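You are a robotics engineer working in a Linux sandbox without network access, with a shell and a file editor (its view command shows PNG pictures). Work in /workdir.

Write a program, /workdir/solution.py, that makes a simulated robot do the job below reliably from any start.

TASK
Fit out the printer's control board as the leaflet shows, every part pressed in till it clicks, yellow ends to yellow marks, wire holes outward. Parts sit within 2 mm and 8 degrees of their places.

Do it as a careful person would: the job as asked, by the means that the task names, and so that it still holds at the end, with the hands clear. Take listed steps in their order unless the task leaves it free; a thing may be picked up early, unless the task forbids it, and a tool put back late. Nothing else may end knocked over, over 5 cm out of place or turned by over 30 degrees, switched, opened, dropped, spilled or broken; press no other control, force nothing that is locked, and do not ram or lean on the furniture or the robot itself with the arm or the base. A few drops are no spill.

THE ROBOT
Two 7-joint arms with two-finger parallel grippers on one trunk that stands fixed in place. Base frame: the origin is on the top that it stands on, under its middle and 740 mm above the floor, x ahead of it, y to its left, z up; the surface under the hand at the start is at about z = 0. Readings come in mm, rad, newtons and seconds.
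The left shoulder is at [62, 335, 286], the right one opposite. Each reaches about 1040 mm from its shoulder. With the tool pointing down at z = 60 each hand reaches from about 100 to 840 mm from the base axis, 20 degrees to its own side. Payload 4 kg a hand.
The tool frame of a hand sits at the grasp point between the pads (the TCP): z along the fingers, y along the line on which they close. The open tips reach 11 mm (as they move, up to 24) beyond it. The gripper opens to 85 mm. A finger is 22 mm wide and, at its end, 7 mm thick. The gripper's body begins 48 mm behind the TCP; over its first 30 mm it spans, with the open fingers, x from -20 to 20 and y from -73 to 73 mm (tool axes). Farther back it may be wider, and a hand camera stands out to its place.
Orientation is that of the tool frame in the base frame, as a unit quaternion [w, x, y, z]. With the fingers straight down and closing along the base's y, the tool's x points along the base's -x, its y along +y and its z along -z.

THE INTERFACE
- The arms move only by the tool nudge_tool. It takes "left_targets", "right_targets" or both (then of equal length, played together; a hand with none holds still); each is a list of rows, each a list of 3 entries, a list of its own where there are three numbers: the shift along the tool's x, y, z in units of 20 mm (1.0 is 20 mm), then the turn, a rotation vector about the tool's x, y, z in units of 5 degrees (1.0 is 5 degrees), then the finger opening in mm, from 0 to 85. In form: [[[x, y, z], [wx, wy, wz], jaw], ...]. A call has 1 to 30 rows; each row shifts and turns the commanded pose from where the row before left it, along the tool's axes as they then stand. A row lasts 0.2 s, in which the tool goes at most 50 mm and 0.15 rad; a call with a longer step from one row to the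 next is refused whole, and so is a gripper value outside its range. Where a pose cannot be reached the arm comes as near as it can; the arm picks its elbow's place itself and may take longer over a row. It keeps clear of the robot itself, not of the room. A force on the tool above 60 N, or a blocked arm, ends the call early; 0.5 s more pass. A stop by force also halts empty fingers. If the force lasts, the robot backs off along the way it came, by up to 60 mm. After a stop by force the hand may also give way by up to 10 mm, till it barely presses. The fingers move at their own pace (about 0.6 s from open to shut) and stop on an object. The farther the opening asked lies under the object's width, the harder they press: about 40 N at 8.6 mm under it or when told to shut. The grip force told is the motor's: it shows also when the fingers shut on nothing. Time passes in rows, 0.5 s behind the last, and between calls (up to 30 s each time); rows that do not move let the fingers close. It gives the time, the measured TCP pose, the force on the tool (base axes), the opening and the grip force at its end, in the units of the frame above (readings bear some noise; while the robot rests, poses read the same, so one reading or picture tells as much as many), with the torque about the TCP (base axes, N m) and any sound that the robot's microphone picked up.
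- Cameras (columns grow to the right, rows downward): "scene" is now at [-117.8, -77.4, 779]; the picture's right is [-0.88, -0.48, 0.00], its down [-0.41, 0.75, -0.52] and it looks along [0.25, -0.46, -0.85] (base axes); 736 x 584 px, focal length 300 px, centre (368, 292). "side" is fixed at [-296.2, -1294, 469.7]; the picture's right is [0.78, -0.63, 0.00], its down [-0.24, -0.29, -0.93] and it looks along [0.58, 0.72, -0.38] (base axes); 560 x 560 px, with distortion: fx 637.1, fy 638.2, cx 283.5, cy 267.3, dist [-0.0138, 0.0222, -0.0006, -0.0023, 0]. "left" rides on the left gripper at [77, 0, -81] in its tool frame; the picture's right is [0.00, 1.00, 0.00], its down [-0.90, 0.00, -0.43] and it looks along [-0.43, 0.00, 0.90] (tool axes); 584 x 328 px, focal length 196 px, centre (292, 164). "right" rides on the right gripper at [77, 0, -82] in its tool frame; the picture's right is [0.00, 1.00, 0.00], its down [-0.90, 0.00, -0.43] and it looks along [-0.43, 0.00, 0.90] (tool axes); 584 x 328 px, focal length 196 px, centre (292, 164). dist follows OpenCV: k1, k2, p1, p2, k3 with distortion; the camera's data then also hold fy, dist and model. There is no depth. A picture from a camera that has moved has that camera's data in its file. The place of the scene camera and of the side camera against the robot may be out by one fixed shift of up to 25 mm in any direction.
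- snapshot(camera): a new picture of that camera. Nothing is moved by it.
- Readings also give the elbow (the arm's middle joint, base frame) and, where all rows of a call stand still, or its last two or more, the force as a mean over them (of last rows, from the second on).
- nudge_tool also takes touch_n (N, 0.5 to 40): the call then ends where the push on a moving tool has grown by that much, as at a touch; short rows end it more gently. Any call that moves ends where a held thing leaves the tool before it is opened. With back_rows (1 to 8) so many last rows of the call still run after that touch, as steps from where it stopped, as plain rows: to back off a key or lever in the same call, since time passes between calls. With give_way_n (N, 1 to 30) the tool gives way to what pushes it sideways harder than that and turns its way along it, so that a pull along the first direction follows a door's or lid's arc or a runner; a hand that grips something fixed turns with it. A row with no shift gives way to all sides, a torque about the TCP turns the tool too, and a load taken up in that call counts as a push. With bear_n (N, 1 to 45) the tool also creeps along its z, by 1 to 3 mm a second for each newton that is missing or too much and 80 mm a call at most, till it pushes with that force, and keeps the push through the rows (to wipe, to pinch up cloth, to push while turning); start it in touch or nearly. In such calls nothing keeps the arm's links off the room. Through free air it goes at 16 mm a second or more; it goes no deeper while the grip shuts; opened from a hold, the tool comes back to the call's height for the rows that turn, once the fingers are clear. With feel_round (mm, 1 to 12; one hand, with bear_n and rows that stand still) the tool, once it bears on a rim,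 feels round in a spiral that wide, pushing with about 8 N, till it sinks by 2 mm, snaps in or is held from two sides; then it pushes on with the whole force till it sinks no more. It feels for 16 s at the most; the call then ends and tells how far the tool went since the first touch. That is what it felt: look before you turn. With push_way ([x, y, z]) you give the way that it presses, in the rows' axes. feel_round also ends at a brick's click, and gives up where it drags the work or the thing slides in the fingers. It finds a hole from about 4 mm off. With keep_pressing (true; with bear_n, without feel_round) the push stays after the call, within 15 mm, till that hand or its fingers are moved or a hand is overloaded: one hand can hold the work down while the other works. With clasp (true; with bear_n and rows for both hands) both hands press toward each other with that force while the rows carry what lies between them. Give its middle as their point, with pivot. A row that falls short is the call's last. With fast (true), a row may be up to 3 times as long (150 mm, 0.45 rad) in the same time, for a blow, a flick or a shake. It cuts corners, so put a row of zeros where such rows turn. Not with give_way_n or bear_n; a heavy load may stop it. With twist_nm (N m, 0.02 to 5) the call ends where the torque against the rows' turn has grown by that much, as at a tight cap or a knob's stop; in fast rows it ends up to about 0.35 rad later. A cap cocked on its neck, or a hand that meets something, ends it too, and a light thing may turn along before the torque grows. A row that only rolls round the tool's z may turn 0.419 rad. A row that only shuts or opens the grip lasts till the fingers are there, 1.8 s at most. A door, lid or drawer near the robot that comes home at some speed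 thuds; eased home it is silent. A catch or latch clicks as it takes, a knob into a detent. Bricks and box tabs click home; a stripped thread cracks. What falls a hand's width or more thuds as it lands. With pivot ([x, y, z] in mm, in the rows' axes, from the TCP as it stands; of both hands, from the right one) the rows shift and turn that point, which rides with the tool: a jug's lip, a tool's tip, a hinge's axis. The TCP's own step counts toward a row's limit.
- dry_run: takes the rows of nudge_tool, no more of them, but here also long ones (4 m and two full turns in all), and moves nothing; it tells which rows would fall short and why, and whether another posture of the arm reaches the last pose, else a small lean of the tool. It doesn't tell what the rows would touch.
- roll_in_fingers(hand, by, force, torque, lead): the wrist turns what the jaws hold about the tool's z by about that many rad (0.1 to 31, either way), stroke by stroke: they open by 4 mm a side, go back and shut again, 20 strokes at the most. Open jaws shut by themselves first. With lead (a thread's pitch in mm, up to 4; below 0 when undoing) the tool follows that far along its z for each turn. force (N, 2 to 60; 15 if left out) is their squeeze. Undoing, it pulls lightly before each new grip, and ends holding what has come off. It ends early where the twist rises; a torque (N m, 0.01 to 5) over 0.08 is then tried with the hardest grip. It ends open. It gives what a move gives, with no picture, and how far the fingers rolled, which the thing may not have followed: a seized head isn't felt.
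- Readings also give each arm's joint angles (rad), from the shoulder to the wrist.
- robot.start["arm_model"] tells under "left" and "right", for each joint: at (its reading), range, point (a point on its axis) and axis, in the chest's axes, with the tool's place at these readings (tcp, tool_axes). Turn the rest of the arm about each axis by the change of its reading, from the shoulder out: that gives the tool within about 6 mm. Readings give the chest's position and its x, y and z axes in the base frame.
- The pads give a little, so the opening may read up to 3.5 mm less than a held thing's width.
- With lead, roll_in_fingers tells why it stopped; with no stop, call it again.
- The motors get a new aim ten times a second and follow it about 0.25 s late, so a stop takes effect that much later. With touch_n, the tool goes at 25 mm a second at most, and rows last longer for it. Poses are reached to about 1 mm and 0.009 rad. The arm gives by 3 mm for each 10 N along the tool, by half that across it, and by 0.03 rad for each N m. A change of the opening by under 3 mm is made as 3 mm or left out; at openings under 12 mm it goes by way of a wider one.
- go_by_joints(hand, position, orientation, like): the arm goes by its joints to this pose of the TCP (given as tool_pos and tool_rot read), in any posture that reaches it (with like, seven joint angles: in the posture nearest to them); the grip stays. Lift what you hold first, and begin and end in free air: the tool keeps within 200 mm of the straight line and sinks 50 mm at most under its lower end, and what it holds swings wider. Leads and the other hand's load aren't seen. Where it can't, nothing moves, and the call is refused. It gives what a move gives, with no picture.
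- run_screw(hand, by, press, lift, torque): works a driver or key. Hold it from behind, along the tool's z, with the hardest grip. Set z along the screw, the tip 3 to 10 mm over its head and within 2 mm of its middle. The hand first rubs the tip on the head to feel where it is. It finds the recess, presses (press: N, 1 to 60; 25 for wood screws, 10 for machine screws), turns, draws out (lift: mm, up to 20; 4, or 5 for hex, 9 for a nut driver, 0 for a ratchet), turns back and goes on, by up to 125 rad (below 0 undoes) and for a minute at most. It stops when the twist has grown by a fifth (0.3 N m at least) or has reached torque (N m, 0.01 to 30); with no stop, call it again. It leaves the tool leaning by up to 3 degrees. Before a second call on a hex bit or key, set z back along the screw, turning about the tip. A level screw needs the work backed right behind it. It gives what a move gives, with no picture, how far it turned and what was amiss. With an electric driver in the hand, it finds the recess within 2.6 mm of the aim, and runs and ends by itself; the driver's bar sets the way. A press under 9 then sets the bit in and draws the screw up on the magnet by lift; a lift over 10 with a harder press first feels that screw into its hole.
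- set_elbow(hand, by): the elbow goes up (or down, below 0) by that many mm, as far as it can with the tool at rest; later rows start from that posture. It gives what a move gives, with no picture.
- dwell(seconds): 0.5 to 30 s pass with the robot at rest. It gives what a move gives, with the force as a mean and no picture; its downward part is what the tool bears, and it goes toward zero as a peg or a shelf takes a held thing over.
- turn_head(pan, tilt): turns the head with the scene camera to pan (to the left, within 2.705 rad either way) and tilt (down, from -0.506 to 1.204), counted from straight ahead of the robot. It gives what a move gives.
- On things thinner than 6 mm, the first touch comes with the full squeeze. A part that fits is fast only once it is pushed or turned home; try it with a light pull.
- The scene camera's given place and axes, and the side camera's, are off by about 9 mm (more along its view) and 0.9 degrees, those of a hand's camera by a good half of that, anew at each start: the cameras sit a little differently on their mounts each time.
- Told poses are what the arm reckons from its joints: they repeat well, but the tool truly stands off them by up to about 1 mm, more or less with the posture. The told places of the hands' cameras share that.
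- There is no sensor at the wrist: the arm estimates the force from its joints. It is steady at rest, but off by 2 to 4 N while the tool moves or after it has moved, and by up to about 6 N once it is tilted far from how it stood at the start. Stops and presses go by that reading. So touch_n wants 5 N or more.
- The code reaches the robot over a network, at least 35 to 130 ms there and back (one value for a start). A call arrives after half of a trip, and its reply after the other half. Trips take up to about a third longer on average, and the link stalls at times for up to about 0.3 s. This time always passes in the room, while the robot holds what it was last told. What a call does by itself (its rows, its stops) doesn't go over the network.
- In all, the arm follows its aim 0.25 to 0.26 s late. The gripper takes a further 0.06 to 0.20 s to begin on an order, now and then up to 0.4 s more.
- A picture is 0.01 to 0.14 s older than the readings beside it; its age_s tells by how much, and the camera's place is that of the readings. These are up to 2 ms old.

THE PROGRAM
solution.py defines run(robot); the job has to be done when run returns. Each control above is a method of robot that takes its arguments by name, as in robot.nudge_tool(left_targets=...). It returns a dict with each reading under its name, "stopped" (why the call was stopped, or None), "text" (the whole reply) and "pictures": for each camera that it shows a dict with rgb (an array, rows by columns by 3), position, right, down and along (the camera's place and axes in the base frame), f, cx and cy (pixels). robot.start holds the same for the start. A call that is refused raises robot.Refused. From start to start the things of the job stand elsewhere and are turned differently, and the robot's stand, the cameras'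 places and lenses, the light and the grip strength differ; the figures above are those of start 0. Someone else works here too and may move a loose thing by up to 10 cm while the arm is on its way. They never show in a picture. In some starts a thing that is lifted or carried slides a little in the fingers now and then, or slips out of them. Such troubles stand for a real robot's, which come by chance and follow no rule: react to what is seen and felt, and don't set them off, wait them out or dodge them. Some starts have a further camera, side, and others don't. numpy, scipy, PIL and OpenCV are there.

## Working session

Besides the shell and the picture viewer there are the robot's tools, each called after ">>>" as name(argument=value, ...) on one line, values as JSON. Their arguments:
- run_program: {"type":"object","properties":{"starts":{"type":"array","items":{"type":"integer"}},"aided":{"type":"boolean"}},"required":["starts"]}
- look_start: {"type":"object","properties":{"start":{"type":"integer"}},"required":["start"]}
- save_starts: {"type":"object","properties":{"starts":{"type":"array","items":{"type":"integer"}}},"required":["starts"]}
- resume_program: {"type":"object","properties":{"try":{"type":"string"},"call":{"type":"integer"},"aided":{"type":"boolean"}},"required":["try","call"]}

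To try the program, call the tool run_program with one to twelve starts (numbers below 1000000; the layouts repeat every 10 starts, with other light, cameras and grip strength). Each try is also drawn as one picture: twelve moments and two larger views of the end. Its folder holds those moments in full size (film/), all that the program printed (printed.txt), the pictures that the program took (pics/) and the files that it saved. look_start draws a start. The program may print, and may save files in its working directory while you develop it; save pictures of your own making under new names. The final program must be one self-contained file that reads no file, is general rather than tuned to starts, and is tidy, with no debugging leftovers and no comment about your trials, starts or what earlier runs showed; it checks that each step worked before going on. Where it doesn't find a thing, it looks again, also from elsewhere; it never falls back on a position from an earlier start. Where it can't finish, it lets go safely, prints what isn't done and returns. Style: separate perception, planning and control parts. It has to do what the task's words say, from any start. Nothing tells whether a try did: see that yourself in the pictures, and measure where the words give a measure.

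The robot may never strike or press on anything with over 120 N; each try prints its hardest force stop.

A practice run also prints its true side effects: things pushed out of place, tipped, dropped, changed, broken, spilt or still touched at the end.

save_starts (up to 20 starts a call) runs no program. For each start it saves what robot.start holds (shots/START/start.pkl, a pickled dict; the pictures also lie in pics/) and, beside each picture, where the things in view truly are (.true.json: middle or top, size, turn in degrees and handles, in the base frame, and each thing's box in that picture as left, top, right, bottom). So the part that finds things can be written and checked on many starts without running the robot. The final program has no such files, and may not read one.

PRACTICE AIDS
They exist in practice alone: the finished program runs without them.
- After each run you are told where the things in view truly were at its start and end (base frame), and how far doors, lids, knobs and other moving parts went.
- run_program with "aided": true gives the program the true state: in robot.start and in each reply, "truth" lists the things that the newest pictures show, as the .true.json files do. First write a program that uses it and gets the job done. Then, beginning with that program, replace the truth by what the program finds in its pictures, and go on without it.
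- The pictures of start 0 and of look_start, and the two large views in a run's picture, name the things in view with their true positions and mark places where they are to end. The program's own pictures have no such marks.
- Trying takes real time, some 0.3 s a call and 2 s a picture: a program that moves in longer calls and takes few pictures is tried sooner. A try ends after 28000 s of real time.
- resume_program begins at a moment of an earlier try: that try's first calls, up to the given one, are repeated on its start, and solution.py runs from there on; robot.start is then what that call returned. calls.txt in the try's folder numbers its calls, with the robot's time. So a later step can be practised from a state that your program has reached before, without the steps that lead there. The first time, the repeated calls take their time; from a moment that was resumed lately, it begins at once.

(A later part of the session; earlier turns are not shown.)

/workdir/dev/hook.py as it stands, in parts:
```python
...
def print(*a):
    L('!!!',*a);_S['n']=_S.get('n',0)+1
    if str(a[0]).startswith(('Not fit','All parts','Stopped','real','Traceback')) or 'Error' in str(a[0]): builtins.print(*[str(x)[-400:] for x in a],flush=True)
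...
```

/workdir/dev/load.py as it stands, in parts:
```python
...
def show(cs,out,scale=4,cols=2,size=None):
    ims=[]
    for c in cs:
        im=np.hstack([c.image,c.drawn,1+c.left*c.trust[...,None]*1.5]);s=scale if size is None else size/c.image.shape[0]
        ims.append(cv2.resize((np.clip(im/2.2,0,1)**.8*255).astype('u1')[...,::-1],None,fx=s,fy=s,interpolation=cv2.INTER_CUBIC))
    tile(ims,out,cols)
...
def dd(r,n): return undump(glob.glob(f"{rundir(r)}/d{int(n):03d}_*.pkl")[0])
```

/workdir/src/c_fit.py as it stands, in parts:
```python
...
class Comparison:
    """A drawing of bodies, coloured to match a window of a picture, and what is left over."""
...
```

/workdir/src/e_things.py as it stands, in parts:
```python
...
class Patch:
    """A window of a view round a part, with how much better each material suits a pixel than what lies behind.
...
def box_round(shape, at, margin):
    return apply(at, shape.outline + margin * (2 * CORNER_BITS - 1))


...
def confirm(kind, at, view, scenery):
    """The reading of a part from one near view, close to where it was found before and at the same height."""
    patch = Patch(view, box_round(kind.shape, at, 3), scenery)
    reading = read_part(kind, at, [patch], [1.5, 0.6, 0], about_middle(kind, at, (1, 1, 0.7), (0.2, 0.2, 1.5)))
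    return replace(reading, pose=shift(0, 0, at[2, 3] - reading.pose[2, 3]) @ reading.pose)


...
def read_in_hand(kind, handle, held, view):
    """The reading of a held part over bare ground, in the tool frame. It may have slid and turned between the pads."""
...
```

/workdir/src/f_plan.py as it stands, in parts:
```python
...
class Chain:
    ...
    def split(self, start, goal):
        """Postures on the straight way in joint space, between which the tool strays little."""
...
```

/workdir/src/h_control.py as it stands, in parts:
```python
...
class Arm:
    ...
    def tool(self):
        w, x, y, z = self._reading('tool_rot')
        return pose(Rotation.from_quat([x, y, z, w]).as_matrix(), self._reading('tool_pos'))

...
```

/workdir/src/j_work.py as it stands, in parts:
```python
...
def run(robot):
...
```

View /workdir/pics/m.png

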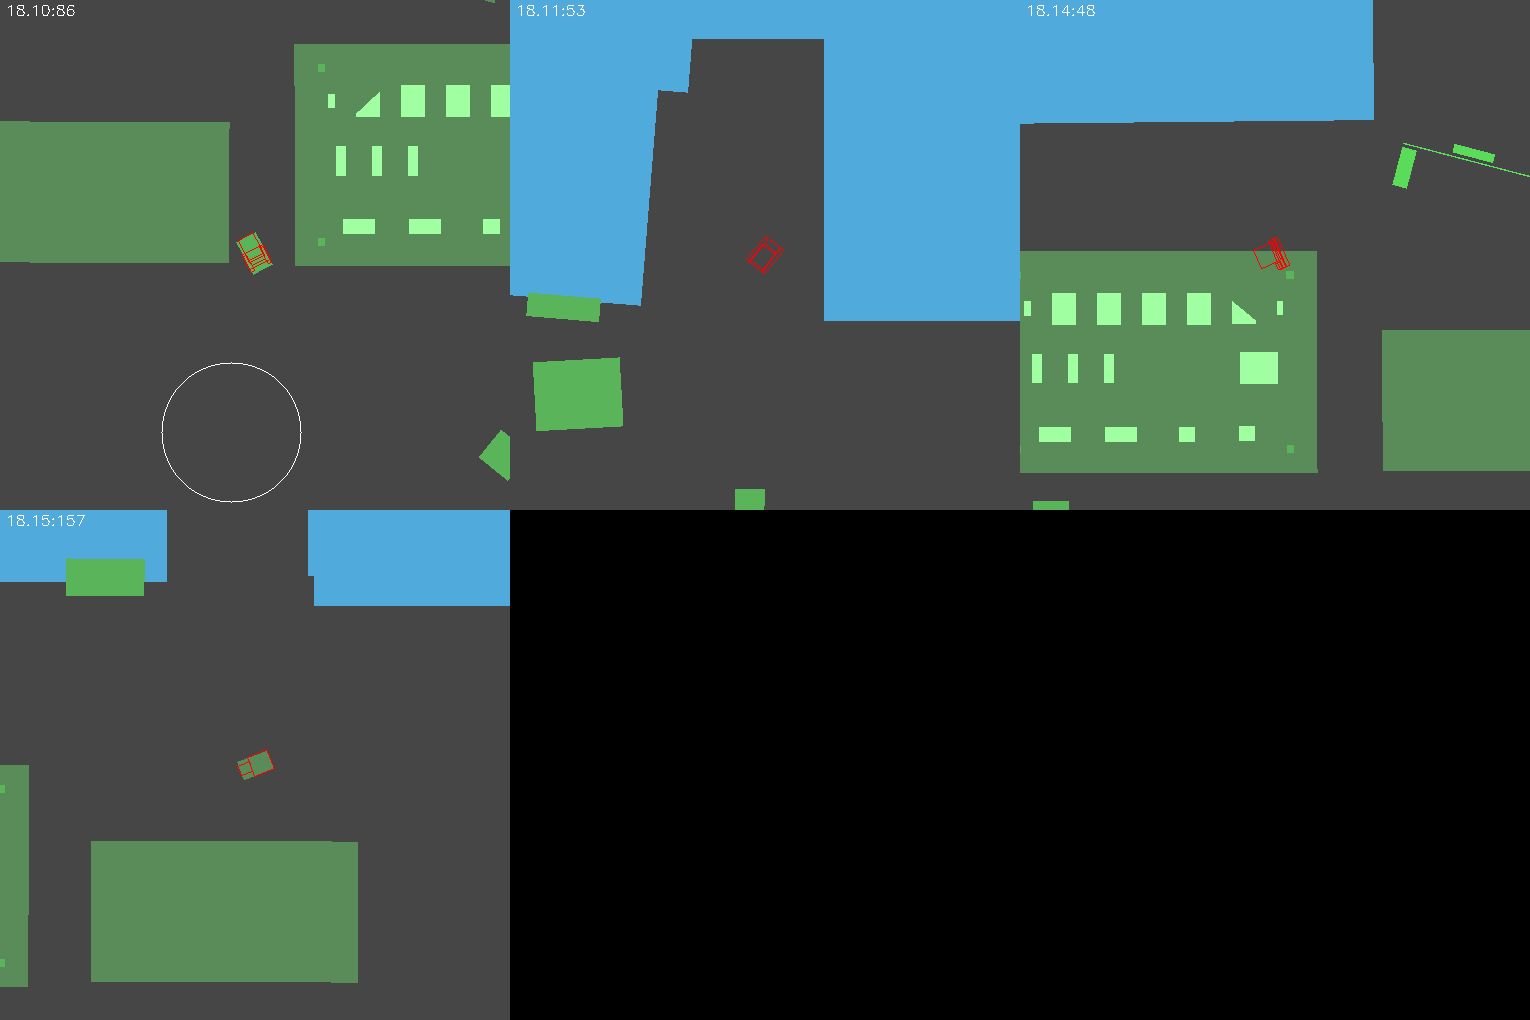

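```bash
cd /workdir && for p in "14 1461" "14 1538" "15 1545" "13 284" "17 80" "14 117" "16 1038" "14 940" "14 1007" "11 1488" "11 1350" "15 172"; do set -- $p; echo "== $p"; head -$2 runs/018_start$1/log.txt | grep "MOVE" | tail -1 | cut -c1-200;  head -$2 runs/018_start$1/log.txt | tail -24 | grep "CONF\|HAND\|grip<\|REFUSED\|NOWAY" | sed 's/  */ /g' | tail -4 | cut -c1-200; done
```

```text
== 14 1461
 MOVE d191_plan FANS fan bridge [ 41.9 239.4  16. ] right h1 tilt 26>64 cost 7.5 [4.  2.2] [140. 220.] 0.9s pad [ 7.   0.  31.7]
 CONF d192_conf 243 [-3.8 -2. -0.1] 6.4deg expl 0.39 TRUE fan bridge d[-10.1 -2.5 0.1] yaw112.0 tilt90
== 14 1538
 MOVE d199_plan FANS fan bridge [ 32.5 225.2  11.9] right h1 tilt 41>48 cost 7.7 [4.  2.2] [332. 196.] 0.8s pad [13.   0.  31.7]
 CONF d200_conf 261 [-2.8 1.2 -0.1] 2.4deg expl 0.09 TRUE fan bridge d[-1.7 8.6 4.2] yaw112.0 tilt90
== 15 1545
 MOVE d169_plan FANS fan bridge [ 308.4 -785.5   22.8] right h2 tilt 14>64 cost 7.0 [4.  2.2] [  44. -596.] 1.1s pad [ 7.   0.  31.7]
 CONF d170_conf 227 [-0. -1.8 -0.3] 2.4deg expl -0.62 TRUE fan bridge d[11.6 -9.7 -6.5] yaw90.0 tilt90
== 13 284
 MOVE d028_plan Z1 stepper driver [  44.  -596.7    7.2] right h0 tilt 68>32 cost 3.2 [2.2 2.3] SEAT 0.1s pad [-4.6  0.  26.1]
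 HAND d026_hand 43 [ 1.3 0. 1.1 -0.1 3.3 -0. ] expl 0.21 0.2s TRUE stepper driver d[-0. -0.3 0. ] yaw-33.0 tilt100
 CONF d029_conf 47 [ 0.7 -0.1 -0. ] 0.2deg expl -77.26 TRUE stepper driver d[-17.7 -50.3 -0.2] yaw-29.0 tilt100
== 17 80
 MOVE d005_plan X stepper driver [397.8  41.3   7.4] right h0 tilt 60>40 cost 3.4 [3.1 4. ] SEAT 0.1s pad [-4.2  0.  26.9]
 REFUSED go_by_joints it found no way there; nothing moved
 CONF d006_conf 16 [-0.1 0.6 -0. ] 0.1deg expl -42.35 TRUE stepper driver d[30.2 44.1 -0.4] yaw87.0 tilt100
== 14 117
 MOVE d011_plan X stepper driver [356.6 -43.2  11. ] right h1 tilt 0>0 cost 0.6 [4. 4.] SEAT 0.4s pad [-0.2 -0.  21.3]
 CONF d010_conf 19 [ 0. 0.3 -0. ] 0.0deg expl 0.69 TRUE stepper driver d[ 0.4 -0.8 0. ] yaw134.0 tilt0
 CONF d012_conf 20 [-1.5 0.6 -0. ] 0.6deg expl 0.66 TRUE stepper driver d[-12.1 32.6 0. ] yaw133.0 tilt0
 CONF d013_conf 21 [1. 0.7 0. ] 0.2deg expl -62.05 TRUE stepper driver d[-29.1 71.9 0. ] yaw134.0 tilt0
 #86 216 nu3 r [353.7 -44.3 38. ] F [-1. 1.2 0.7] g 0.0 grip<_pick
== 16 1038
 MOVE d126_plan RELAY relay [ 277.9 -485.9    6. ] right h1 tilt 20>8 cost 12.2 [1.1 4. ] SEAT 0.6s pad [-2.6  0.  32.1]
 CONF d127_conf 169 [1.1 0.6 0. ] 1.2deg expl 0.53 TRUE plug-in relay d[ 0. -4.8 2. ] yaw-84.0 tilt90
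 CONF d128_conf 170 [0.3 0.1 0. ] 0.5deg expl 0.47 TRUE plug-in relay d[-0.3 -4.9 2. ] yaw-84.0 tilt90
 #791 1635 nu3 r [ 279.2 -496.4 39.5] F [ 1.4 -1.6 -1.7] g 5.6 grip<_pick
== 14 940
 MOVE d128_plan RELAY relay [ 332.  -523.5    7.8] right h0 tilt 54>36 cost 1.9 [3.8 2.3] SEAT 0.1s pad [-3.8  0.  25.6]
 HAND d131_hand 166 [-0.2 -0.1 0. 0.1 0.8 -0.2] expl 0.00 0.1s TRUE plug-in relay d[ 0.2 -0.1 -0.2] yaw90.0 tilt16
 HAND d132_hand 167 [-0.2 0.1 -0. -0.1 0.6 -0.1] expl -0.06 0.1s TRUE plug-in relay d[ 0.2 -0.1 -0.1] yaw90.0 tilt16
 HAND d133_hand 168 [-0.2 0.2 0.2 -0. -0.1 0.1] expl -1.67 0.1s TRUE plug-in relay d[-0.4 -0.2 -0.5] yaw-112.0 tilt90
 HAND d134_hand 169 [-0.3 0.1 0.2 0. -0.8 0.1] expl -1.55 0.1s TRUE plug-in relay d[-0.1 -0.5 0.4] yaw153.0 tilt90
== 14 1007
 MOVE d138_plan RELAY relay [ 332.9 -523.4    7.6] right h0 tilt 46>44 cost 2.0 [2.6 2.4] SEAT 0.1s pad [-0.2 -0.  26.8]
 HAND d141_hand 179 [-0.8 0. -0.3 0. 0.2 -0. ] expl -1.70 0.1s TRUE plug-in relay d[-0.5 0.4 -0.4] yaw89.0 tilt1
 HAND d142_hand 180 [ 0.1 -0.1 0.7 0. -2.1 -0.1] expl -0.06 0.1s TRUE plug-in relay d[-0.3 -0.3 0.2] yaw90.0 tilt1
 HAND d143_hand 181 [-0.2 -0. 0.6 -0. 0.2 0.1] expl -1.43 0.1s TRUE plug-in relay d[-0.5 -0.2 0.4] yaw-28.0 tilt90
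 HAND d144_hand 182 [-1.4 -0. -1.2 -0. -2.5 -0. ] expl -0.76 0.1s TRUE plug-in relay d[ 0.1 -0.4 0.1] yaw-28.0 tilt90
== 11 1488
 MOVE d166_plan RELAY relay [ 348.9 -496.3    7.9] left h0 tilt 38>52 cost 3.7 [2.2 2.2] SEAT 0.1s pad [ 2.2  0.  26. ]
 HAND d169_hand 264 [ 0.2 -0.2 -0.1 -0.1 0.3 -0. ] expl 0.13 0.1s TRUE plug-in relay d[ 0.1 -0.4 -0.3] yaw88.0 tilt48
 HAND d170_hand 265 [ 0.1 -0.2 -0. -0.1 0.1 0.1] expl 0.14 0.1s TRUE plug-in relay d[ 0.4 -0. -1.1] yaw89.0 tilt48
 HAND d171_hand 266 [-0.4 -0.2 -0.2 0.2 -0.5 -0. ] expl -0.39 0.1s TRUE plug-in relay d[ 0.3 -0.2 -0.3] yaw-119.0 tilt90
 HAND d172_hand 267 [-0.5 -0.2 -0.1 0.3 -0.5 -0.1] expl 0.12 0.1s TRUE plug-in relay d[ 0.6 -0.3 -0.6] yaw-117.0 tilt90
== 11 1350
 MOVE d156_plan RELAY relay [ 349.  -495.6    7.7] left h0 tilt 34>56 cost 3.6 [2.6 2.2] SEAT 0.1s pad [-2.6 -0.  26. ]
 REFUSED go_by_joints it found no way there; nothing moved
 REFUSED go_by_joints it found no way there; nothing moved
 REFUSED go_by_joints it found no way there; nothing moved
 HAND d162_hand 234 [ -7.6 0. -11.9 0. -54.5 -0.1] expl 0.75 0.1s TRUE plug-in relay d[-0.4 1. -3.3] yaw166.0 tilt90
== 15 172
 MOVE d006_plan X stepper driver [ 88.5 -97.4   7. ] left h0 tilt 48>52 cost 7.4 [2.6 3.7] SEAT 2.2s pad [-1.   0.  28.5]
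 REFUSED go_by_joints it found no way there; nothing moved
 HAND d012_hand 29 [-1.9 0.1 -1.4 -0. 5.6 0.1] expl 0.88 0.1s TRUE stepper driver d[ 0.2 -1.6 1.6] yaw-89.0 tilt55
 HAND d013_hand 30 [-0.2 0.1 0.1 -0. 0.1 0. ] expl 0.87 0.1s TRUE stepper driver d[ 0.4 -0.2 0.8] yaw-172.0 tilt102
 CONF d014_conf 31 [ 1.3 0. -0. ] 0.2deg expl 0.88 TRUE stepper driver d[ 0.6 0.3 -0.3] yaw-170.0 tilt100
```

```bash
cd /workdir && cat src/c_fit.py && sed -n '/^def recognise/,$p' src/e_things.py
```

```text
# ======================================================================================
# Perception: drawing shapes and fitting them to pictures
# ======================================================================================

@dataclass
class View:
    """A picture, its camera's pose and what the hand was doing."""
    rgb: np.ndarray
    camera: np.ndarray
    f: float
    centre: np.ndarray
    blur: float = 0.7
    tool: np.ndarray = None
    gap: float = 85.0
    hand: str = ''
    free: np.ndarray = None
    ground: np.ndarray = None

    def project(self, points):
        p = apply(inverse(self.camera), points)
        return self.centre + self.f * p[..., :2] / np.maximum(p[..., 2:], 1.0)

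    def shows(self, points):
        """Which of the points fall on free pixels of the picture."""
        u, v = np.rint(self.project(points)).astype(int).T
        h, w = self.free.shape
        inside = (u >= 0) & (u < w) & (v >= 0) & (v < h) & (apply(inverse(self.camera), points)[:, 2] > 20)
        return inside & (self.free[v.clip(0, h - 1), u.clip(0, w - 1)] > 0)

    def rays(self, pixels):
        p = (np.asarray(pixels, float) - self.centre) / self.f
        return np.concatenate([p, np.ones_like(p[..., :1])], -1) @ self.camera[:3, :3].T

    def on_plane(self, pixels, z):
        r = self.rays(pixels)
        return self.camera[:3, 3] + r * ((z - self.camera[2, 3]) / np.minimum(r[..., 2:], -1e-3))

    def window(self, points, margin):
        """The pixel box (left, top, right, bottom) around these points."""
        uv = self.project(points)
        size = self.rgb.shape[1::-1]
        low = np.clip(np.floor(uv.min(0)) - margin, 0, size)
        high = np.clip(np.ceil(uv.max(0)) + margin, 0, size)
        return np.r_[low, high].astype(int)


def crop(image, window):
    return image[window[1]:window[3], window[0]:window[2]]


def smooth(image, sigma):
    return cv2.GaussianBlur(image, (0, 0), sigma, borderType=cv2.BORDER_REPLICATE).reshape(image.shape)


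def is_board_green(rgb):
    return (rgb[..., 1] > 1.3 * rgb[..., 0]) & (rgb[..., 1] > 1.1 * rgb[..., 2])


def fill_in(image, weight, sigma):
    """Smooth estimate of the image from the pixels that carry weight."""
    stack = np.dstack([image * weight[..., None], weight]).astype(np.float32)
    small = cv2.resize(stack, None, fx=.25, fy=.25, interpolation=cv2.INTER_AREA)
    wide = cv2.resize(smooth(small, sigma), stack.shape[1::-1])
    stack = smooth(stack, sigma) + 0.01 * wide + 1e-6 * stack.mean((0, 1))
    return stack[..., :3] / np.maximum(stack[..., 3:], 1e-12)


def draw(view, window, bodies, fine=1):
    """Paints (shape, pose) bodies in order; gives face numbers per pixel and a table of the faces.

    A table row holds the body, the face's shade group, its material and its plane of inverse depth.
    """
    ids = np.zeros(((window[3] - window[1]) * fine, (window[2] - window[0]) * fine), np.uint16)
    table = [(-1, 0, -1, 0, 0, 0)]
    origin = (view.centre - window[:2] + 0.5) * fine - 0.5
    for body, (shape, at) in enumerate(bodies):
        seen = inverse(view.camera) @ at
        eye = inverse(seen)[:3, 3]
        corners = apply(seen, shape.corners)
        uv = origin + view.f * fine * corners[..., :2] / np.maximum(corners[..., 2:], 1.0)
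        shown = (corners[..., 2].min(1) > 5) & (uv.max(1) > 0).all(1) & (uv.min(1) < ids.shape[::-1]).all(1)
        uv = (uv * 16).astype(np.float32)
        height = np.stack([eye - shape.low, eye - shape.high], -1).reshape(-1, 6)
        facing = (height * (-1, 1, -1, 1, -1, 1) > 0.01) & shape.has_face
        for box in shape.back_to_front(eye):
            if not shown[box]:
                continue
            hull = None
            if shape.hulls[box] is not None:
                p = apply(seen, shape.hulls[box])
                hull = cv2.convexHull(((origin + view.f * fine * p[:, :2] / p[:, 2:]) * 16).astype(np.float32))
            for face in np.flatnonzero(facing[box]):
                polygon = uv[box, FACE_CORNERS[face]]
                if hull is not None:
                    polygon = cv2.intersectConvexConvex(polygon, hull)[1]
                    if polygon is None:
                        continue
                cv2.fillConvexPoly(ids, np.rint(polygon).astype(np.int32), len(table), cv2.LINE_8, 4)
                table.append((body, 1 + 1000 * body + 6 * shape.group[box] + face, shape.material[box],
                              *(-seen[:3, face // 2] / height[box, face])))
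    return ids, np.array(table)


class Comparison:
    """A drawing of bodies, coloured to match a window of a picture, and what is left over."""

    def __init__(self, view, window, bodies, soften=0.0, fine=3, true_colours=False):
        self.view, self.window, self.bodies = view, window, bodies
        self.sigma = float(np.hypot(view.blur, soften))
        image = np.ascontiguousarray(crop(view.rgb, window))
        self.image = smooth(image, soften) if soften else image
        ids, self.table = draw(view, window, bodies, fine)
        self.ids = ids[fine // 2::fine, fine // 2::fine]
        _, first, label = np.unique(self.table[:, 1], return_index=True, return_inverse=True)
        self.materials = self.table[first, 2].astype(int)
        h, w, k = *image.shape[:2], len(first)
        cell = (np.arange(h * fine)[:, None] // fine * w + np.arange(w * fine) // fine) * k
        cover = np.bincount((cell + label[ids]).ravel(), minlength=h * w * k).astype(np.float32)
        self.cover = smooth(cover.reshape(h, w, k), self.sigma) / fine ** 2
        self.trust = np.clip(1 - 4 * self.cover[..., self.materials == MATERIAL['any']].sum(-1), 0, 1)
        if view.free is not None:
            self.trust = self.trust * crop(view.free, window)
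        self._colour(true_colours)

    def _colour(self, true_colours):
        """Flat colours for the faces; smooth ones for the background and the circuit board."""
        self.drawn = np.zeros_like(self.image)
        flat = (self.materials >= 0) & (self.materials != MATERIAL['pcb'])
        for ground in (self.materials < 0, self.materials == MATERIAL['pcb']):
            if ground.any():
                share = self.cover[..., ground].sum(-1)
                pure = np.clip(share * 25 - 24, 0, 1) * self.trust
                if self.view.ground is not None:
                    pure = pure * (crop(self.view.ground, self.window) if ground[0] else is_board_green(self.image))
                self.drawn += share[..., None] * fill_in(self.image, pure + 1e-9, 2 + self.sigma)
        a = self.cover.reshape(-1, len(flat))[:, flat]
        rows = np.flatnonzero(a.sum(1) > 0.02)
        rest = (self.image - self.drawn).reshape(-1, 3)[rows]
        usual = COLOURS[self.materials[flat]] * 0.8
        weight = self.trust.ravel()[rows]
        colours = usual
        for _ in range(2):
            aw = a[rows].T * weight
            colours = np.linalg.solve(aw @ a[rows] + 0.3 * np.eye(len(usual)), aw @ rest + 0.3 * usual)
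            weight = self.trust.ravel()[rows] / (1 + ((rest - a[rows] @ colours) ** 2).sum(1) / 0.5 ** 2)
        if true_colours:
            colours = nearest_shade(colours, self.materials[flat])
        self.colours = dict(zip(np.flatnonzero(flat), colours))
        self.drawn += (a @ colours.astype(np.float32)).reshape(self.image.shape)
        self.left = self.image - self.drawn
        self.error = (self.left ** 2).sum(-1)

    def cost(self, scale=0.3):
        return float((np.log1p(self.error / scale ** 2) * self.trust).sum())

    def mean_cost(self):
        return self.cost() / (self.trust.sum() + 1e-3)

    def rays(self):
        h, w = self.ids.shape
        return np.meshgrid((np.arange(w) + self.window[0] - self.view.centre[0]) / self.view.f,
                           (np.arange(h) + self.window[1] - self.view.centre[1]) / self.view.f)

    def nearness(self, body):
        """The inverse depth of one body's pixels; zero elsewhere."""
        u, v = self.rays()
        plane = (self.table[:, 3:] * (self.table[:, :1] == body))[self.ids]
        return (plane[..., 0] * u + plane[..., 1] * v + plane[..., 2]).astype(np.float32)

    def normal_equations(self, body, scale=0.25):
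        """For a small motion of one body, in its own frame."""
        (u, v), near = self.rays(), self.nearness(body)
        near = cv2.dilate(near, np.ones((2 * int(1.5 * self.sigma + 1) + 1,) * 2, np.uint8))
        du, dv = (cv2.Sobel(self.drawn, cv2.CV_32F, i, 1 - i, ksize=1) / 2 for i in (1, 0))
        use = (near > 0) & ((du ** 2 + dv ** 2).sum(-1) > (0.03 / self.sigma) ** 2) & (self.trust > 0)
        u, v, near, du, dv = u[use], v[use], near[use], du[use], dv[use]
        to_body = inverse(self.bodies[body][1]) @ self.view.camera
        points = apply(to_body, np.c_[u, v, np.ones_like(u)] / near[:, None])
        slope = np.stack([du, dv, -du * u[:, None] - dv * v[:, None]], -1)
        slope = -(self.view.f * near)[:, None, None] * slope @ to_body[:3, :3].T
        jacobian = np.concatenate([slope, np.cross(points[:, None], slope)], -1).reshape(-1, 6)
        weight = np.repeat(self.trust[use] / (scale ** 2 + self.error[use]), 3) / max(1.0, self.sigma ** 2)
        weighted = jacobian.T * weight
        return weighted @ jacobian, weighted @ self.left[use].ravel()


def about_point(point):
    """Takes a small motion of a pose to the shift of one of its points and the turn."""
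    carry = np.eye(6)
    carry[:3, 3:] = np.cross(point, np.eye(3))
    return carry


def least_doubt(shape, at, view):
    """The covariance that one view leaves of a pose however sharp it is: widest along the line of sight."""
    middle = shape.outline.mean(0)
    sight = apply(inverse(at), view.camera[:3, 3]) - middle
    doubt = np.diag([0.002 * np.linalg.norm(sight)] * 3 + [0.35 / shape.radius] * 3) ** 2
    doubt[:3, :3] += np.outer(sight, sight) * (0.25 / shape.radius) ** 2
    back = about_point(-middle)
    return back @ doubt @ back.T


def fit_pose(shape, start, views, softens, prior, scenery=(), windows=None, **options):
    """Refines a shape's pose in the views. prior(pose) gives an offset and its stiffness.

    Returns the pose, its information matrix (in the shape's frame) and the last comparisons.
    """
    at = start
    for soften in softens:
        for _ in range(4):
            info, pull, seen = np.zeros((6, 6)), np.zeros(6), []
            for i, view in enumerate(views):
                window = windows[i] if windows else view.window(apply(at, shape.outline), int(7 + 3 * soften))
                if min(window[2:] - window[:2]) < 8:
                    continue
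                bodies = [*scenery, (shape, at)]
                seen.append(Comparison(view, window, bodies, soften, 2 if soften > 1 else 3, **options))
                h, g = seen[-1].normal_equations(len(bodies) - 1)
                damping = np.linalg.inv(np.eye(6) + h @ least_doubt(shape, at, view))
                info, pull = info + damping @ h, pull + damping @ g
            offset, held = prior(at)
            step = np.linalg.solve(info + held + np.diag([1e-2] * 3 + [1.0] * 3), pull - held @ offset)
            size = np.linalg.norm(step[:3]) + shape.radius * np.linalg.norm(step[3:])
            at = at @ twist(step * min(1, (3 + 3 * soften) / (size + 1e-9)))
            if size < 0.06 + 0.3 * soften:
                break
    return at, info, seen


def held_near(anchor, mm, degrees, about=(0, 0, 0), axes=np.eye(3)):
    """A prior that holds the point `about` of a pose near `anchor`, by so much along and about the axes."""
    spread = np.r_[np.broadcast_to(mm, 3), np.radians(np.broadcast_to(degrees, 3))]
    carry = about_point(about)

    def prior(at):
        to_axes = np.kron(np.eye(2), axes.T @ at[:3, :3]) @ carry
        offset = -untwist(inverse(at @ shift(about)) @ anchor @ shift(about))
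        return np.linalg.solve(carry, offset), to_axes.T @ np.diag(spread ** -2.0) @ to_axes
    return prior
def recognise(blobs, kinds, levels, leaning, scenery):
    """Readings of the part that the blobs show from several sides, the best first."""
    centre, widest = crossing(blobs), max(blobs, key=lambda blob: (blob.whole, -blob.size[1]))
    half = np.r_[widest.size / 2 + 22, 26] if kinds == [BRIDGE] else np.array([1, 1, 0.8]) * max(19, widest.size[1] / 2 + 4)
    reach = 18 if kinds == [BRIDGE] else 4.5 + max(0, widest.size[1] - 30) / 2
    outline = apply(shift(centre) @ pose(widest.pose[:3, :3]), half * (2 * CORNER_BITS - 1))
    patches = [Patch(blob.view, outline, scenery) for blob in blobs]
    steps = np.linspace(-reach, reach, 7 if reach < 7 else 11)
    offsets = np.array([(x, y, 0) for x in steps for y in steps])
    rough = []
    for kind in kinds:
        for at in guesses(kind, centre, widest, leaning):
            scores = sum(patch.scores(kind.shape, at, offsets) for patch in patches[:3])
            rough.append((scores.max(), kind, shift(offsets[scores.argmax()]) @ at))
    readings, tried = [], []
    for _, kind, at in sorted(rough, key=lambda guess: -guess[0]):
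        if not any(kind is other and same_pose(kind, at, start, 8, 24) for other, start in tried):
            tried.append((kind, at))
            readings.append(read_part(kind, at, patches, [1.8, 0.9], about_middle(kind, at, (6, 6, 4), 12)))
            if len(tried) == 7 + 5 * leaning:
                break
    best = min(readings, key=lambda reading: reading.cost)
    for at in look_alikes(best.kind, best.pose, levels, leaning):
        readings.append(read_part(best.kind, at, patches, [1.5, 0.9], about_middle(best.kind, at, 3, 6)))
    final = []
    for reading in sorted(readings, key=lambda r: r.cost):
        if len(final) < 3 and not any(r.kind is reading.kind and same_pose(r.kind, r.pose, reading.pose) for r in final):
            final.append(polish(reading, patches, levels, leaning))
    return sorted(final, key=lambda reading: reading.cost)


def polish(reading, patches, levels, leaning):
    """The reading fitted finely: flat on a level if that suits the pictures about as well."""
    kind = reading.kind
    free = read_part(kind, reading.pose, patches, [0.5, 0], about_middle(kind, reading.pose, 4, 8))
    flat = resting(kind, free.pose, levels)
    if flat is not None:
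        flat = read_part(kind, flat, patches, [0.5, 0], about_middle(kind, flat, (4, 4, 0.3), (0.2, 0.2, 8)))
        if not leaning or flat.cost < 1.12 * free.cost:
            return flat
    return replace(free, cost=free.cost * (1.03 if leaning else 1.2))


def hole_evidence(kind, at, view):
    """Up to 1 where a view shows a terminal block's wire holes, or its plain back, as the pose has them; down to -1 if not."""
    sight = unit(apply(inverse(at), view.camera[:3, 3]) - kind.middle)
    if abs(sight[0]) < 0.25:
        return 0.0
    at = fit_pose(kind.shape, at, [view], [1.2, 0.5], about_middle(kind, at, 1.5, 1.5))[0]
    points = np.array([[(np.sign(sight[0]) * 6.8, box.y + dy, z) for box in kind.shape.boxes if box.material == 'hole'
                        for dy in (-0.7, 0, 0.7) for z in zs] for zs in ((4.3, 5.3, 6.3), (10.3, 11, 11.7))])
    points = apply(at, points)
    if not view.shows(points.reshape(-1, 3)).all():
        return 0.0
    holes, plain = cv2.remap(view.rgb.max(-1), view.project(points).astype(np.float32), None, cv2.INTER_LINEAR).mean(1)
    weight = np.clip((abs(sight[0]) - 0.2) / 0.4, 0, 1) * np.clip(plain / 0.3 - 0.5, 0, 1)
    return float(np.sign(sight[0]) * np.clip((holes / plain - 0.8) / 0.14, -1, 1) * weight)


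def confirm(kind, at, view, scenery):
    """The reading of a part from one near view, close to where it was found before and at the same height."""
    patch = Patch(view, box_round(kind.shape, at, 3), scenery)
    reading = read_part(kind, at, [patch], [1.5, 0.6, 0], about_middle(kind, at, (1, 1, 0.7), (0.2, 0.2, 1.5)))
    return replace(reading, pose=shift(0, 0, at[2, 3] - reading.pose[2, 3]) @ reading.pose)


def without(view, outlines, margin):
    """The view with what these convex things cover left out."""
    return replace(view, free=view.free * ~cover(view, outlines, margin))


def locate_board(shape, board, view, place):
    """The board's pose as one near view shows it, fitted round one place on it."""
    window = view.window(apply(board, place + (70, 70, 10) * (2 * CORNER_BITS - 1)), 0)
    prior = held_near(board, (1.5, 1.5, 0.8), (0.15, 0.15, 0.4), place)
    return fit_pose(shape, board, [view], [1.8, 0.6, 0], prior, windows=[window], true_colours=True)[0]


def trued_up(view, shape, board, place):
    """The view with its camera moved so that the board shows just where it is known to be."""
    return replace(view, camera=board @ inverse(locate_board(shape, board, view, place)) @ view.camera)


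def read_in_hand(kind, handle, held, view):
    """The reading of a held part over bare ground, in the tool frame. It may have slid and turned between the pads."""
    at, axes = view.tool @ held, view.tool[:3, :3]
    pivot = apply(at, handle.middle)
    patch = Patch(view, box_round(kind.shape, at, 7))

    def read(start, mm, degrees):
        prior = held_near(start, (mm, 0.4, mm), (0.7, degrees, 0.7), handle.middle, axes)
        return read_part(kind, start, [patch], [1.3, 0.6, 0], prior)
    slides = np.arange(-9, 9.1, 0.5)[:, None] * unit(np.cross(axes[:, 1], pivot - view.camera[:3, 3]))
    rough = []
    for degrees in range(-40, 41, 8):
        turned = shift(pivot) @ turn(axes[:, 1], degrees) @ shift(-pivot) @ at
        scores = patch.scores(kind.shape, turned, slides)
        rough.append((scores.max(), shift(slides[scores.argmax()]) @ turned))
    kept = read(at, 0.7, 1.5)
    slid = min((read(start, 2, 6) for start in (at, max(rough, key=lambda guess: guess[0])[1])), key=lambda r: r.cost)
    has_slid = slid.cost < 0.8 * kept.cost and slid.explained > GOOD_READING and not same_pose(kind, slid.pose, at, 1.2, 90)
    reading = slid if has_slid else kept
    return replace(reading, pose=inverse(view.tool) @ reading.pose)


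def read_in_seat(kind, goal, views, scenery):
    """Readings of a part that should sit in its seat: as it should, and as it may stand instead."""
    patches = [Patch(view, box_round(kind.body, goal, 5), scenery) for view in views]

    def read(at, mm, degrees):
        return read_part(kind, at, patches, [1.5, 0.6, 0], about_middle(kind, at, mm, degrees), kind.body)
    others = [read(goal @ shift(0, 0, up), 2, 10) for up in (0, 4)]
    return read(goal, 0.3, 1), others + [read(goal @ turn(EZ, 180), 0.3, 1)] * (not kind.reversible)
```

```bash
cd /workdir && sed -n '1,/^def recognise/p' src/e_things.py; cat dev/rv.py dev/hv.py
```

```text
# ======================================================================================
# Perception: the parts
# ======================================================================================

HUE_LIMITS = (12, 36, 70, 175, 246, 325)
RED, ORANGE, YELLOW, GREEN, BLUE, PURPLE, WHITE = range(7)
USUAL_HUES = {
    STEPPER: [(0, 15, 8, 0, 62, 12, 3), (0, 6, 3, 0, 13, 75, 3)],
    EXTRUDER: [(1, 36, 56, 0, 0, 6, 1), (0, 12, 10, 0, 2, 73, 3)],
    FUSE_20: [(0, 3, 92, 0, 0, 0, 5)], FUSE_15: [(0, 0, 0, 0, 90, 0, 10)], FUSE_10: [(88, 2, 0, 0, 0, 0, 10)],
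    RELAY: [(0, 1, 1, 0, 1, 0, 97)], RADIO: [(0, 5, 15, 0, 42, 1, 37), (0, 10, 10, 0, 70, 1, 9)],
    NARROW: [(0, 0, 0, 97, 0, 0, 3)], WIDE: [(2, 96, 0, 0, 0, 0, 2)], BRIDGE: [(2, 97, 0, 0, 0, 0, 1)],
}
HUE_MATERIALS = {RED: 'red orange', ORANGE: 'orange gold yellow pins', YELLOW: 'yellow gold pins', GREEN: 'green',
                 BLUE: 'blue navy purple metal', PURPLE: 'purple', WHITE: 'white metal gold any'}
LONGEST_SMALL_PART = 75.0
GOOD_READING, FAIR_READING = 0.5, 0.3


@dataclass
class Blob:
    """A coloured patch in a view: its pixels, the box round it on the bench and its share of each hue."""
    view: View
    pixels: np.ndarray
    pose: np.ndarray
    size: np.ndarray
    hues: np.ndarray
    whole: bool

    @property
    def distance(self):
        """From the camera; a blob that is cut off counts as a far one."""
        return np.linalg.norm((self.view.camera - self.pose)[:3, 3]) + 500 * (not self.whole)

    def share_in(self, mask):
        return mask[self.pixels[:, 1], self.pixels[:, 0]].mean()

    def likeness(self, kind):
        """From 0 to 1."""
        if (kind is BRIDGE) != (self.size[1] > LONGEST_SMALL_PART) and (self.whole or kind is not BRIDGE):
            return 0.0
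        return max(np.sqrt(self.hues * usual / 100).sum() for usual in USUAL_HUES[kind])


def hue_classes(view, bare):
    """For each pixel its hue; -1 for grey and for the holders' pink."""
    soft = smooth(view.rgb, 0.6)
    angle = cv2.cvtColor(soft, cv2.COLOR_RGB2HSV)[..., 0]
    hue = np.digitize(angle, HUE_LIMITS) % 6
    hue[(angle > 312) & (angle < 354) & (soft[..., 0] < 2.5 * soft[..., 1])] = -1
    top = fill_in(soft, bare + np.float32(1e-4), 10).mean(-1)
    white = soft.min(-1) > 1.3 * np.maximum(top, 0.75)
    return np.where(colourfulness(soft) > 0.27, hue, np.where(white, WHITE, -1))


def foreign_hues(view, hue, shape, board):
    """Mask of the pixels whose hue nothing has that belongs to the board there."""
    ids, table = draw(view, np.r_[0, 0, view.rgb.shape[1::-1]], [(PLATE, board), (shape, board)])
    materials, margin = table[ids, 2], int(2 * view.f / np.linalg.norm((view.camera - board)[:3, 3]) + 1.5)
    foreign = np.zeros(hue.shape, bool)
    for own, names in HUE_MATERIALS.items():
        foreign |= (hue == own) & ~grown(np.isin(materials, [MATERIAL[name] for name in names.split()]), margin)
    return opened(foreign, 3)


def find_blobs(view, bare, holders, shape, board, strays):
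    """Patches of the size of a part that lie amid the bare top and the holders; with `strays` also on the board."""
    hue = hue_classes(view, bare)
    on_holder = cover(view, [apply(at, HOLDER.outline) for at in holders], 3)
    on_board = cover(view, apply(board, np.vstack([shape.corners, PLATE.corners[1:]])), 3)
    hue[on_holder & (hue == RED) & (view.rgb[..., 0] < np.maximum(2.5 * view.rgb[..., 1], 0.7))] = -1
    hue[grown(on_board, 3) & (hue == GREEN) & (view.rgb[..., 1] < 1.0)] = -1
    usable = (view.free > 0) & (~on_board | (strays and foreign_hues(view, hue, shape, board)))
    coloured = opened((hue >= 0) & usable, 2)
    fans = grown(opened(hue == ORANGE, 4), int(17 * view.f / view.camera[2, 3])) & (view.rgb.max(-1) < 0.5) & usable
    ground = bare | on_holder | on_board | cover(view, apply(board, PLATE.corners))
    cut = grown(np.pad(view.free[1:-1, 1:-1], 1) == 0, 1)
    count, labels, stats, _ = cv2.connectedComponentsWithStats(grown(coloured | fans, 1).astype(np.uint8))
    blobs = []
    for label in range(1, count):
        x, y, w, h, _ = stats[label]
        window = np.array([max(x - 12, 0), max(y - 12, 0), x + w + 12, y + h + 12])
        patch = crop(labels, window) == label
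        pixels = np.argwhere(patch & crop(coloured, window))[:, ::-1] + window[:2]
        ring = grown(patch, 10) & ~grown(patch, 4) & (crop(view.free, window) > 0)
        if len(pixels) < 12:
            continue
        z = 9 + (BOARD_HEIGHT + 3) * (on_board[pixels[:, 1], pixels[:, 0]].mean() > 0.6)
        (x, y), size, angle = cv2.minAreaRect(view.on_plane(pixels, z)[:, :2].astype(np.float32))
        hues = np.bincount(hue[pixels[:, 1], pixels[:, 0]], minlength=7) / len(pixels)
        longest, open_share = (260, 0.25) if hues[ORANGE] > 0.7 else (LONGEST_SMALL_PART, 0.45)
        if min(size) > 3.5 and 9 < max(size) < longest and crop(ground, window)[ring].sum() > open_share * ring.sum():
            blobs.append(Blob(view, pixels, shift(x, y, z) @ turn(EZ, angle + 90 * (size[0] > size[1])), np.sort(size), hues,
                              not cut[pixels[:, 1], pixels[:, 0]].any()))
    return blobs


def crossing(blobs):
    """Where the lines of sight to the blobs meet, kept near the bench top."""
    matrix, vector = np.diag([1e-4, 1e-4, 0.03]), np.diag([1e-4, 1e-4, 0.03]) @ blobs[0].pose[:3, 3]
    for blob in blobs:
        eye = blob.view.camera[:3, 3]
        way = unit(blob.pose[:3, 3] - eye)
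        across = (np.eye(3) - np.outer(way, way)) * (1 if blob.whole else 0.05)
        matrix, vector = matrix + across, vector + across @ eye
    return np.linalg.solve(matrix, vector)


class Patch:
    """A window of a view round a part, with how much better each material suits a pixel than what lies behind.

    The scenery is a list of (shape, pose); where it stands in front of the part, pixels are left out.
    """

    def __init__(self, view, outline, scenery=()):
        view = with_ground(view, outline)
        self.view, self.window, self.scenery = view, view.window(outline, 5), scenery
        image, free = crop(view.rgb, self.window), crop(view.free, self.window)
        if scenery:
            behind = Comparison(view, self.window, scenery, true_colours=True)
            depth = apply(inverse(view.camera), outline.mean(0))[2]
            free[grown(behind.nearness(len(scenery) - 1) > 1 / (depth - 13), 1)] = 0
            ground = behind.drawn
        else:
            ground = fill_in(image, crop(view.ground, self.window) * free + np.float32(1e-6), 3)

        def misfit(expected):
            return np.log1p(((image - expected) ** 2).sum(-1) / 0.3 ** 2) * free
        self.empty = misfit(ground)
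        gains = np.array([self.empty - misfit(nearest_shade(image, m)) - 0.1 for m in MATERIAL.values()], np.float32)
        gains[MATERIAL['any']] = gains[1:].max(0) / 2
        self.gains = np.pad(gains, ((0, 0), (1, 1), (1, 1)))

    def scores(self, shape, at, offsets):
        """How well the shape suits the window at a pose, moved by each of the offsets."""
        ids, table = draw(self.view, self.window, [(shape, at)])
        rows, columns = np.nonzero(ids)
        du, dv = np.rint(self.view.project(at[:3, 3] + offsets) - self.view.project(at[:3, 3])).astype(int).T[..., None]
        h, w = self.gains.shape[1:]
        return self.gains[table[ids[rows, columns], 2].astype(int), (rows + dv + 1).clip(0, h - 1), (columns + du + 1).clip(0, w - 1)].sum(1)


@dataclass
class Reading:
    """A part's kind and pose as read from views, the share of the picture's misfit that it explains, and its cost."""
    kind: Kind
    pose: np.ndarray
    explained: float
    cost: float


def with_ground(view, outline):
    """A copy of the view with a mask of the pixels that may show what lies behind a part."""
    soft = smooth(view.rgb, 0.6)
    pink = (soft[..., 0] > soft[..., 2]) & (soft[..., 2] > soft[..., 1]) & (soft[..., 0] < 2.5 * soft[..., 1])
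    usual = np.median(crop(soft, view.window(outline, 16)).mean(-1))
    odd = ((colourfulness(soft) > 0.27) & ~pink) | (soft.min(-1) > 1.35 * max(usual, 0.75))
    margin = int(3 * view.f / np.linalg.norm(view.camera[:3, 3] - outline.mean(0)) + view.blur)
    return replace(view, ground=np.float32(~grown(opened(odd, 2), margin)), free=view.free.copy())


def box_round(shape, at, margin):
    return apply(at, shape.outline + margin * (2 * CORNER_BITS - 1))


def same_pose(kind, a, b, mm=5, degrees=25):
    gaps = [apart(a @ shift(kind.middle), b @ turn(EZ, half) @ shift(kind.middle)) for half in (0, 180)[:1 + kind.reversible]]
    return any(gap[0] < mm and gap[1] < degrees for gap in gaps)


def about_middle(kind, at, mm, degrees):
    return held_near(at, mm, degrees, kind.middle)


def read_part(kind, at, patches, softens, prior, shape=None):
    views, windows, scenery = [p.view for p in patches], [p.window for p in patches], patches[0].scenery
    at, _, seen = fit_pose(shape or kind.shape, at, views, softens, prior, scenery, windows, true_colours=True)
    cost = sum(c.cost() + (p.empty * (1 - c.trust)).sum() * 0.3 for c, p in zip(seen, patches))
    own = [grown(c.nearness(len(scenery)) > 0, 1) * c.trust for c in seen]
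    left = sum((np.log1p(c.error / 0.3 ** 2) * weight).sum() for c, weight in zip(seen, own))
    before = sum((p.empty * weight).sum() for p, weight in zip(patches, own))
    return Reading(kind, at, 1 - (left + 5) / (before + 5), cost)


def resting(kind, at, levels, degrees=9):
    """The pose laid flat on one of the levels, if it nearly rests there."""
    rest = max(kind.rests, key=lambda r: r[2, :3] @ at[2, :3])
    if rest[2, :3] @ at[2, :3] < np.cos(np.radians(degrees)):
        return None
    flat = pose(Rotation.align_vectors([EZ], [at[:3, :3] @ rest[2, :3]])[0].as_matrix() @ at[:3, :3])
    middle, flat = apply(at, kind.middle), kind.set_down(flat)
    height = middle[2] - apply(flat, kind.middle)[2]
    level = min(levels, key=lambda z: abs(z - height))
    return shift(middle[0], middle[1], level) @ flat if abs(level - height) < 3.5 else None


def guesses(kind, centre, blob, leaning):
    """Poses in which a part may lie at a place."""
    yaws = range(0, 360, 15)
    if kind is BRIDGE:
        across = np.degrees(untwist(blob.pose)[5])
        return [shift(*centre[:2], 0) @ turn(EZ, across + off - np.degrees(np.arctan2(-rest[0, 1], rest[1, 1]))) @ rest
                for rest in kind.rests if abs(rest[2, 1]) < 0.2 for off in (-12, -6, 0, 6, 12, 168, 174, 180, 186, 192)]
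    poses = [turn(EZ, yaw) @ rest for rest in kind.rests for yaw in yaws[:12 if kind.reversible and abs(rest[2, 2]) > 0.9 else 24]]
    if leaning:
        poses += [kind.set_down(pose(rot)) for rot in Rotation.random(700, random_state=1).as_matrix()]
    return [shift(*centre[:2], leaning * max(0, centre[2] - apply(at, kind.middle)[2])) @ at for at in poses]


def look_alikes(kind, at, levels, leaning):
    """The other poses in which the part's body would fill about the same box."""
    centre, size = kind.body.outline.mean(0), np.ptp(kind.body.outline, axis=0)
    poses = [at]
    for rot in Rotation.create_group('O').as_matrix():
        other = at @ shift(centre) @ pose(rot) @ shift(-centre)
        other = other if leaning else resting(kind, other, levels, 16)
        if other is not None and np.abs(np.abs(rot) @ size - size).max() < 5 and not any(same_pose(kind, other, p, 9) for p in poses):
            poses.append(other)
    return poses[1:]


def recognise(blobs, kinds, levels, leaning, scenery):
# rv.py 17.19:31,... -> per view: image | best | rival
from load import *
import sys
from t_rec import scen
rows=[];r=None
for s in sys.argv[1].split(','):
    if ':' in s: r,s=s.split(':')
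    f=glob.glob(f"{rundir(r)}/d{int(s):03d}_*.pkl")[0];A,R=undump(f);blobs,kinds,levels,leaning=A[:4];sc=A[4] if len(A)>4 else scen(f,crossing(blobs))
    if not os.environ.get('OLD'): R=recognise(blobs,kinds,levels,leaning,sc)
    print(r,s,[(x.kind.name[:6],round(x.cost),x.pose[2,:3].round(1).tolist()) for x in R]);row=[]
    S=int(os.environ.get('S',110))
    for b in blobs[:5]:
        p=Patch(b.view,box_round(R[0].kind.shape,R[0].pose,1),sc);cs=[Comparison(p.view,p.window,[*sc,(x.kind.shape,x.pose)],true_colours=True) for x in R[:2]]
        ims=[cs[0].image]+[c.drawn for c in cs];h,w=ims[0].shape[:2];k=S/max(h,w)
        t=np.zeros((S,3*S+6,3),'u1')
        for i,im in enumerate(ims):
            im=cv2.resize((np.clip(im/2.0,0,1)**.65*255).astype('u1')[...,::-1],None,fx=k,fy=k,interpolation=cv2.INTER_CUBIC)[:S,:S];t[:im.shape[0],i*S:i*S+im.shape[1]]=im
        row.append(t)
    rows+=row+[np.zeros_like(t)]*(5-len(row))
tile(rows,'m.png',5)
# hv.py run.start:n,... size half -> crops for HAND/CONF/SEAT dumps with the expected (green) and read (red) model, truth centre (yellow)
from load import *
import sys
def crop_at(v,c,size,half):
    u=v.project(c);s=half*v.f/apply(inverse(v.camera),c)[2]
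    M=np.array([[size/2/s,0,size/2-u[0]*size/2/s],[0,size/2/s,size/2-u[1]*size/2/s]])
    im=cv2.warpAffine((np.clip(v.rgb/2.4,0,1)**.8*255).astype('u1')[...,::-1],M,(size,size),flags=cv2.INTER_CUBIC)
    return im,lambda P:np.rint(v.project(P)@M[:,:2].T+M[:,2]).astype(int)
def wire(im,px,shape,at,col):
    for cs,lo,hi in zip(apply(at,shape.corners),shape.low,shape.high):
        if np.prod(hi-lo)<8: continue
        p=px(cs)
        for a,b in BOX_EDGES: cv2.line(im,p[a].tolist(),p[b].tolist(),col,1)
def item(spec,size,half,lines=True):
    r,n=spec.split(':');a,R=dd(r,n);kind=a[0]
    if len(a)==5: v=a[3];e=v.tool@a[2];g=v.tool@R.pose
    else: v=a[2];e=a[1];g=R.pose
    c=apply(e,kind.middle);im,px=crop_at(v,c,size,half)
    if lines: wire(im,px,kind.shape,e,(0,255,0))
    if lines and os.environ.get('R'): wire(im,px,kind.shape,g,(0,0,255))
    if v.truth:
        t=min(v.truth,key=lambda t:np.linalg.norm(np.array(t['centre'])-c));cv2.circle(im,px(np.array(t['centre'],float)).tolist(),4,(0,255,255),-1);cv2.circle(im,px(c).tolist(),3,(0,255,0),-1)
        d=(np.array(t['centre'])-c)@v.tool[:3,:3];cv2.putText(im,'tool d '+str(d.round(1)),(3,size-6),0,.45,(0,255,255),1)
    cv2.putText(im,f'{spec} v{v.n}',(3,14),0,.45,(0,255,255),1);return im
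if __name__=='__main__':
    S=[];r=None
    for s in sys.argv[1].split(','):
        if ':' in s: r=s.split(':')[0]
        else: s=r+':'+s
        S.append(s)
    tile([item(s,int(sys.argv[2]),float(sys.argv[3]),not os.environ.get('N')) for s in S],'m.png',int(sys.argv[4]) if len(sys.argv)>4 else 5)
```

```bash
cd /workdir/dev && cat > hv.py <<'E'
# hv.py run.start:n,... -> image | drawn | residual for HAND / CONF dumps, read anew
from load import *
import sys
cs=[];r=None
for s in sys.argv[1].split(','):
    if ':' in s: r,s=s.split(':')
    a,R0=dd(r,s);kind=a[0]
    if isinstance(a[1],Handle): v=a[3];R=read_in_hand(*a);at=v.tool@R.pose;sc=[]
    else: v=a[2];R=confirm(*a);at=R.pose;sc=a[3]
    p=Patch(v,box_round(kind.shape,at,7),sc);cs.append(Comparison(p.view,p.window,[*sc,(kind.shape,at)],true_colours=True));print(r,s,v.n,round(R0.explained,2),round(R.explained,2))
show(cs,'m.png',cols=int(sys.argv[2]),size=int(sys.argv[3]))
E
python3 hv.py 18.14:131,132,133,141,142,144,18.11:169,171,18.16:127,128 3 170
```

```text
18.14 131 166 0.0 0.0
18.14 132 167 -0.06 -0.06
18.14 133 168 -1.67 -1.67
18.14 141 179 -1.7 -1.7
18.14 142 180 -0.06 -0.06
18.14 144 182 -0.76 -0.76
18.11 169 264 0.13 0.13
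18.11 171 266 -0.39 -0.39
18.16 127 169 0.53 0.53
18.16 128 170 0.47 0.47
```

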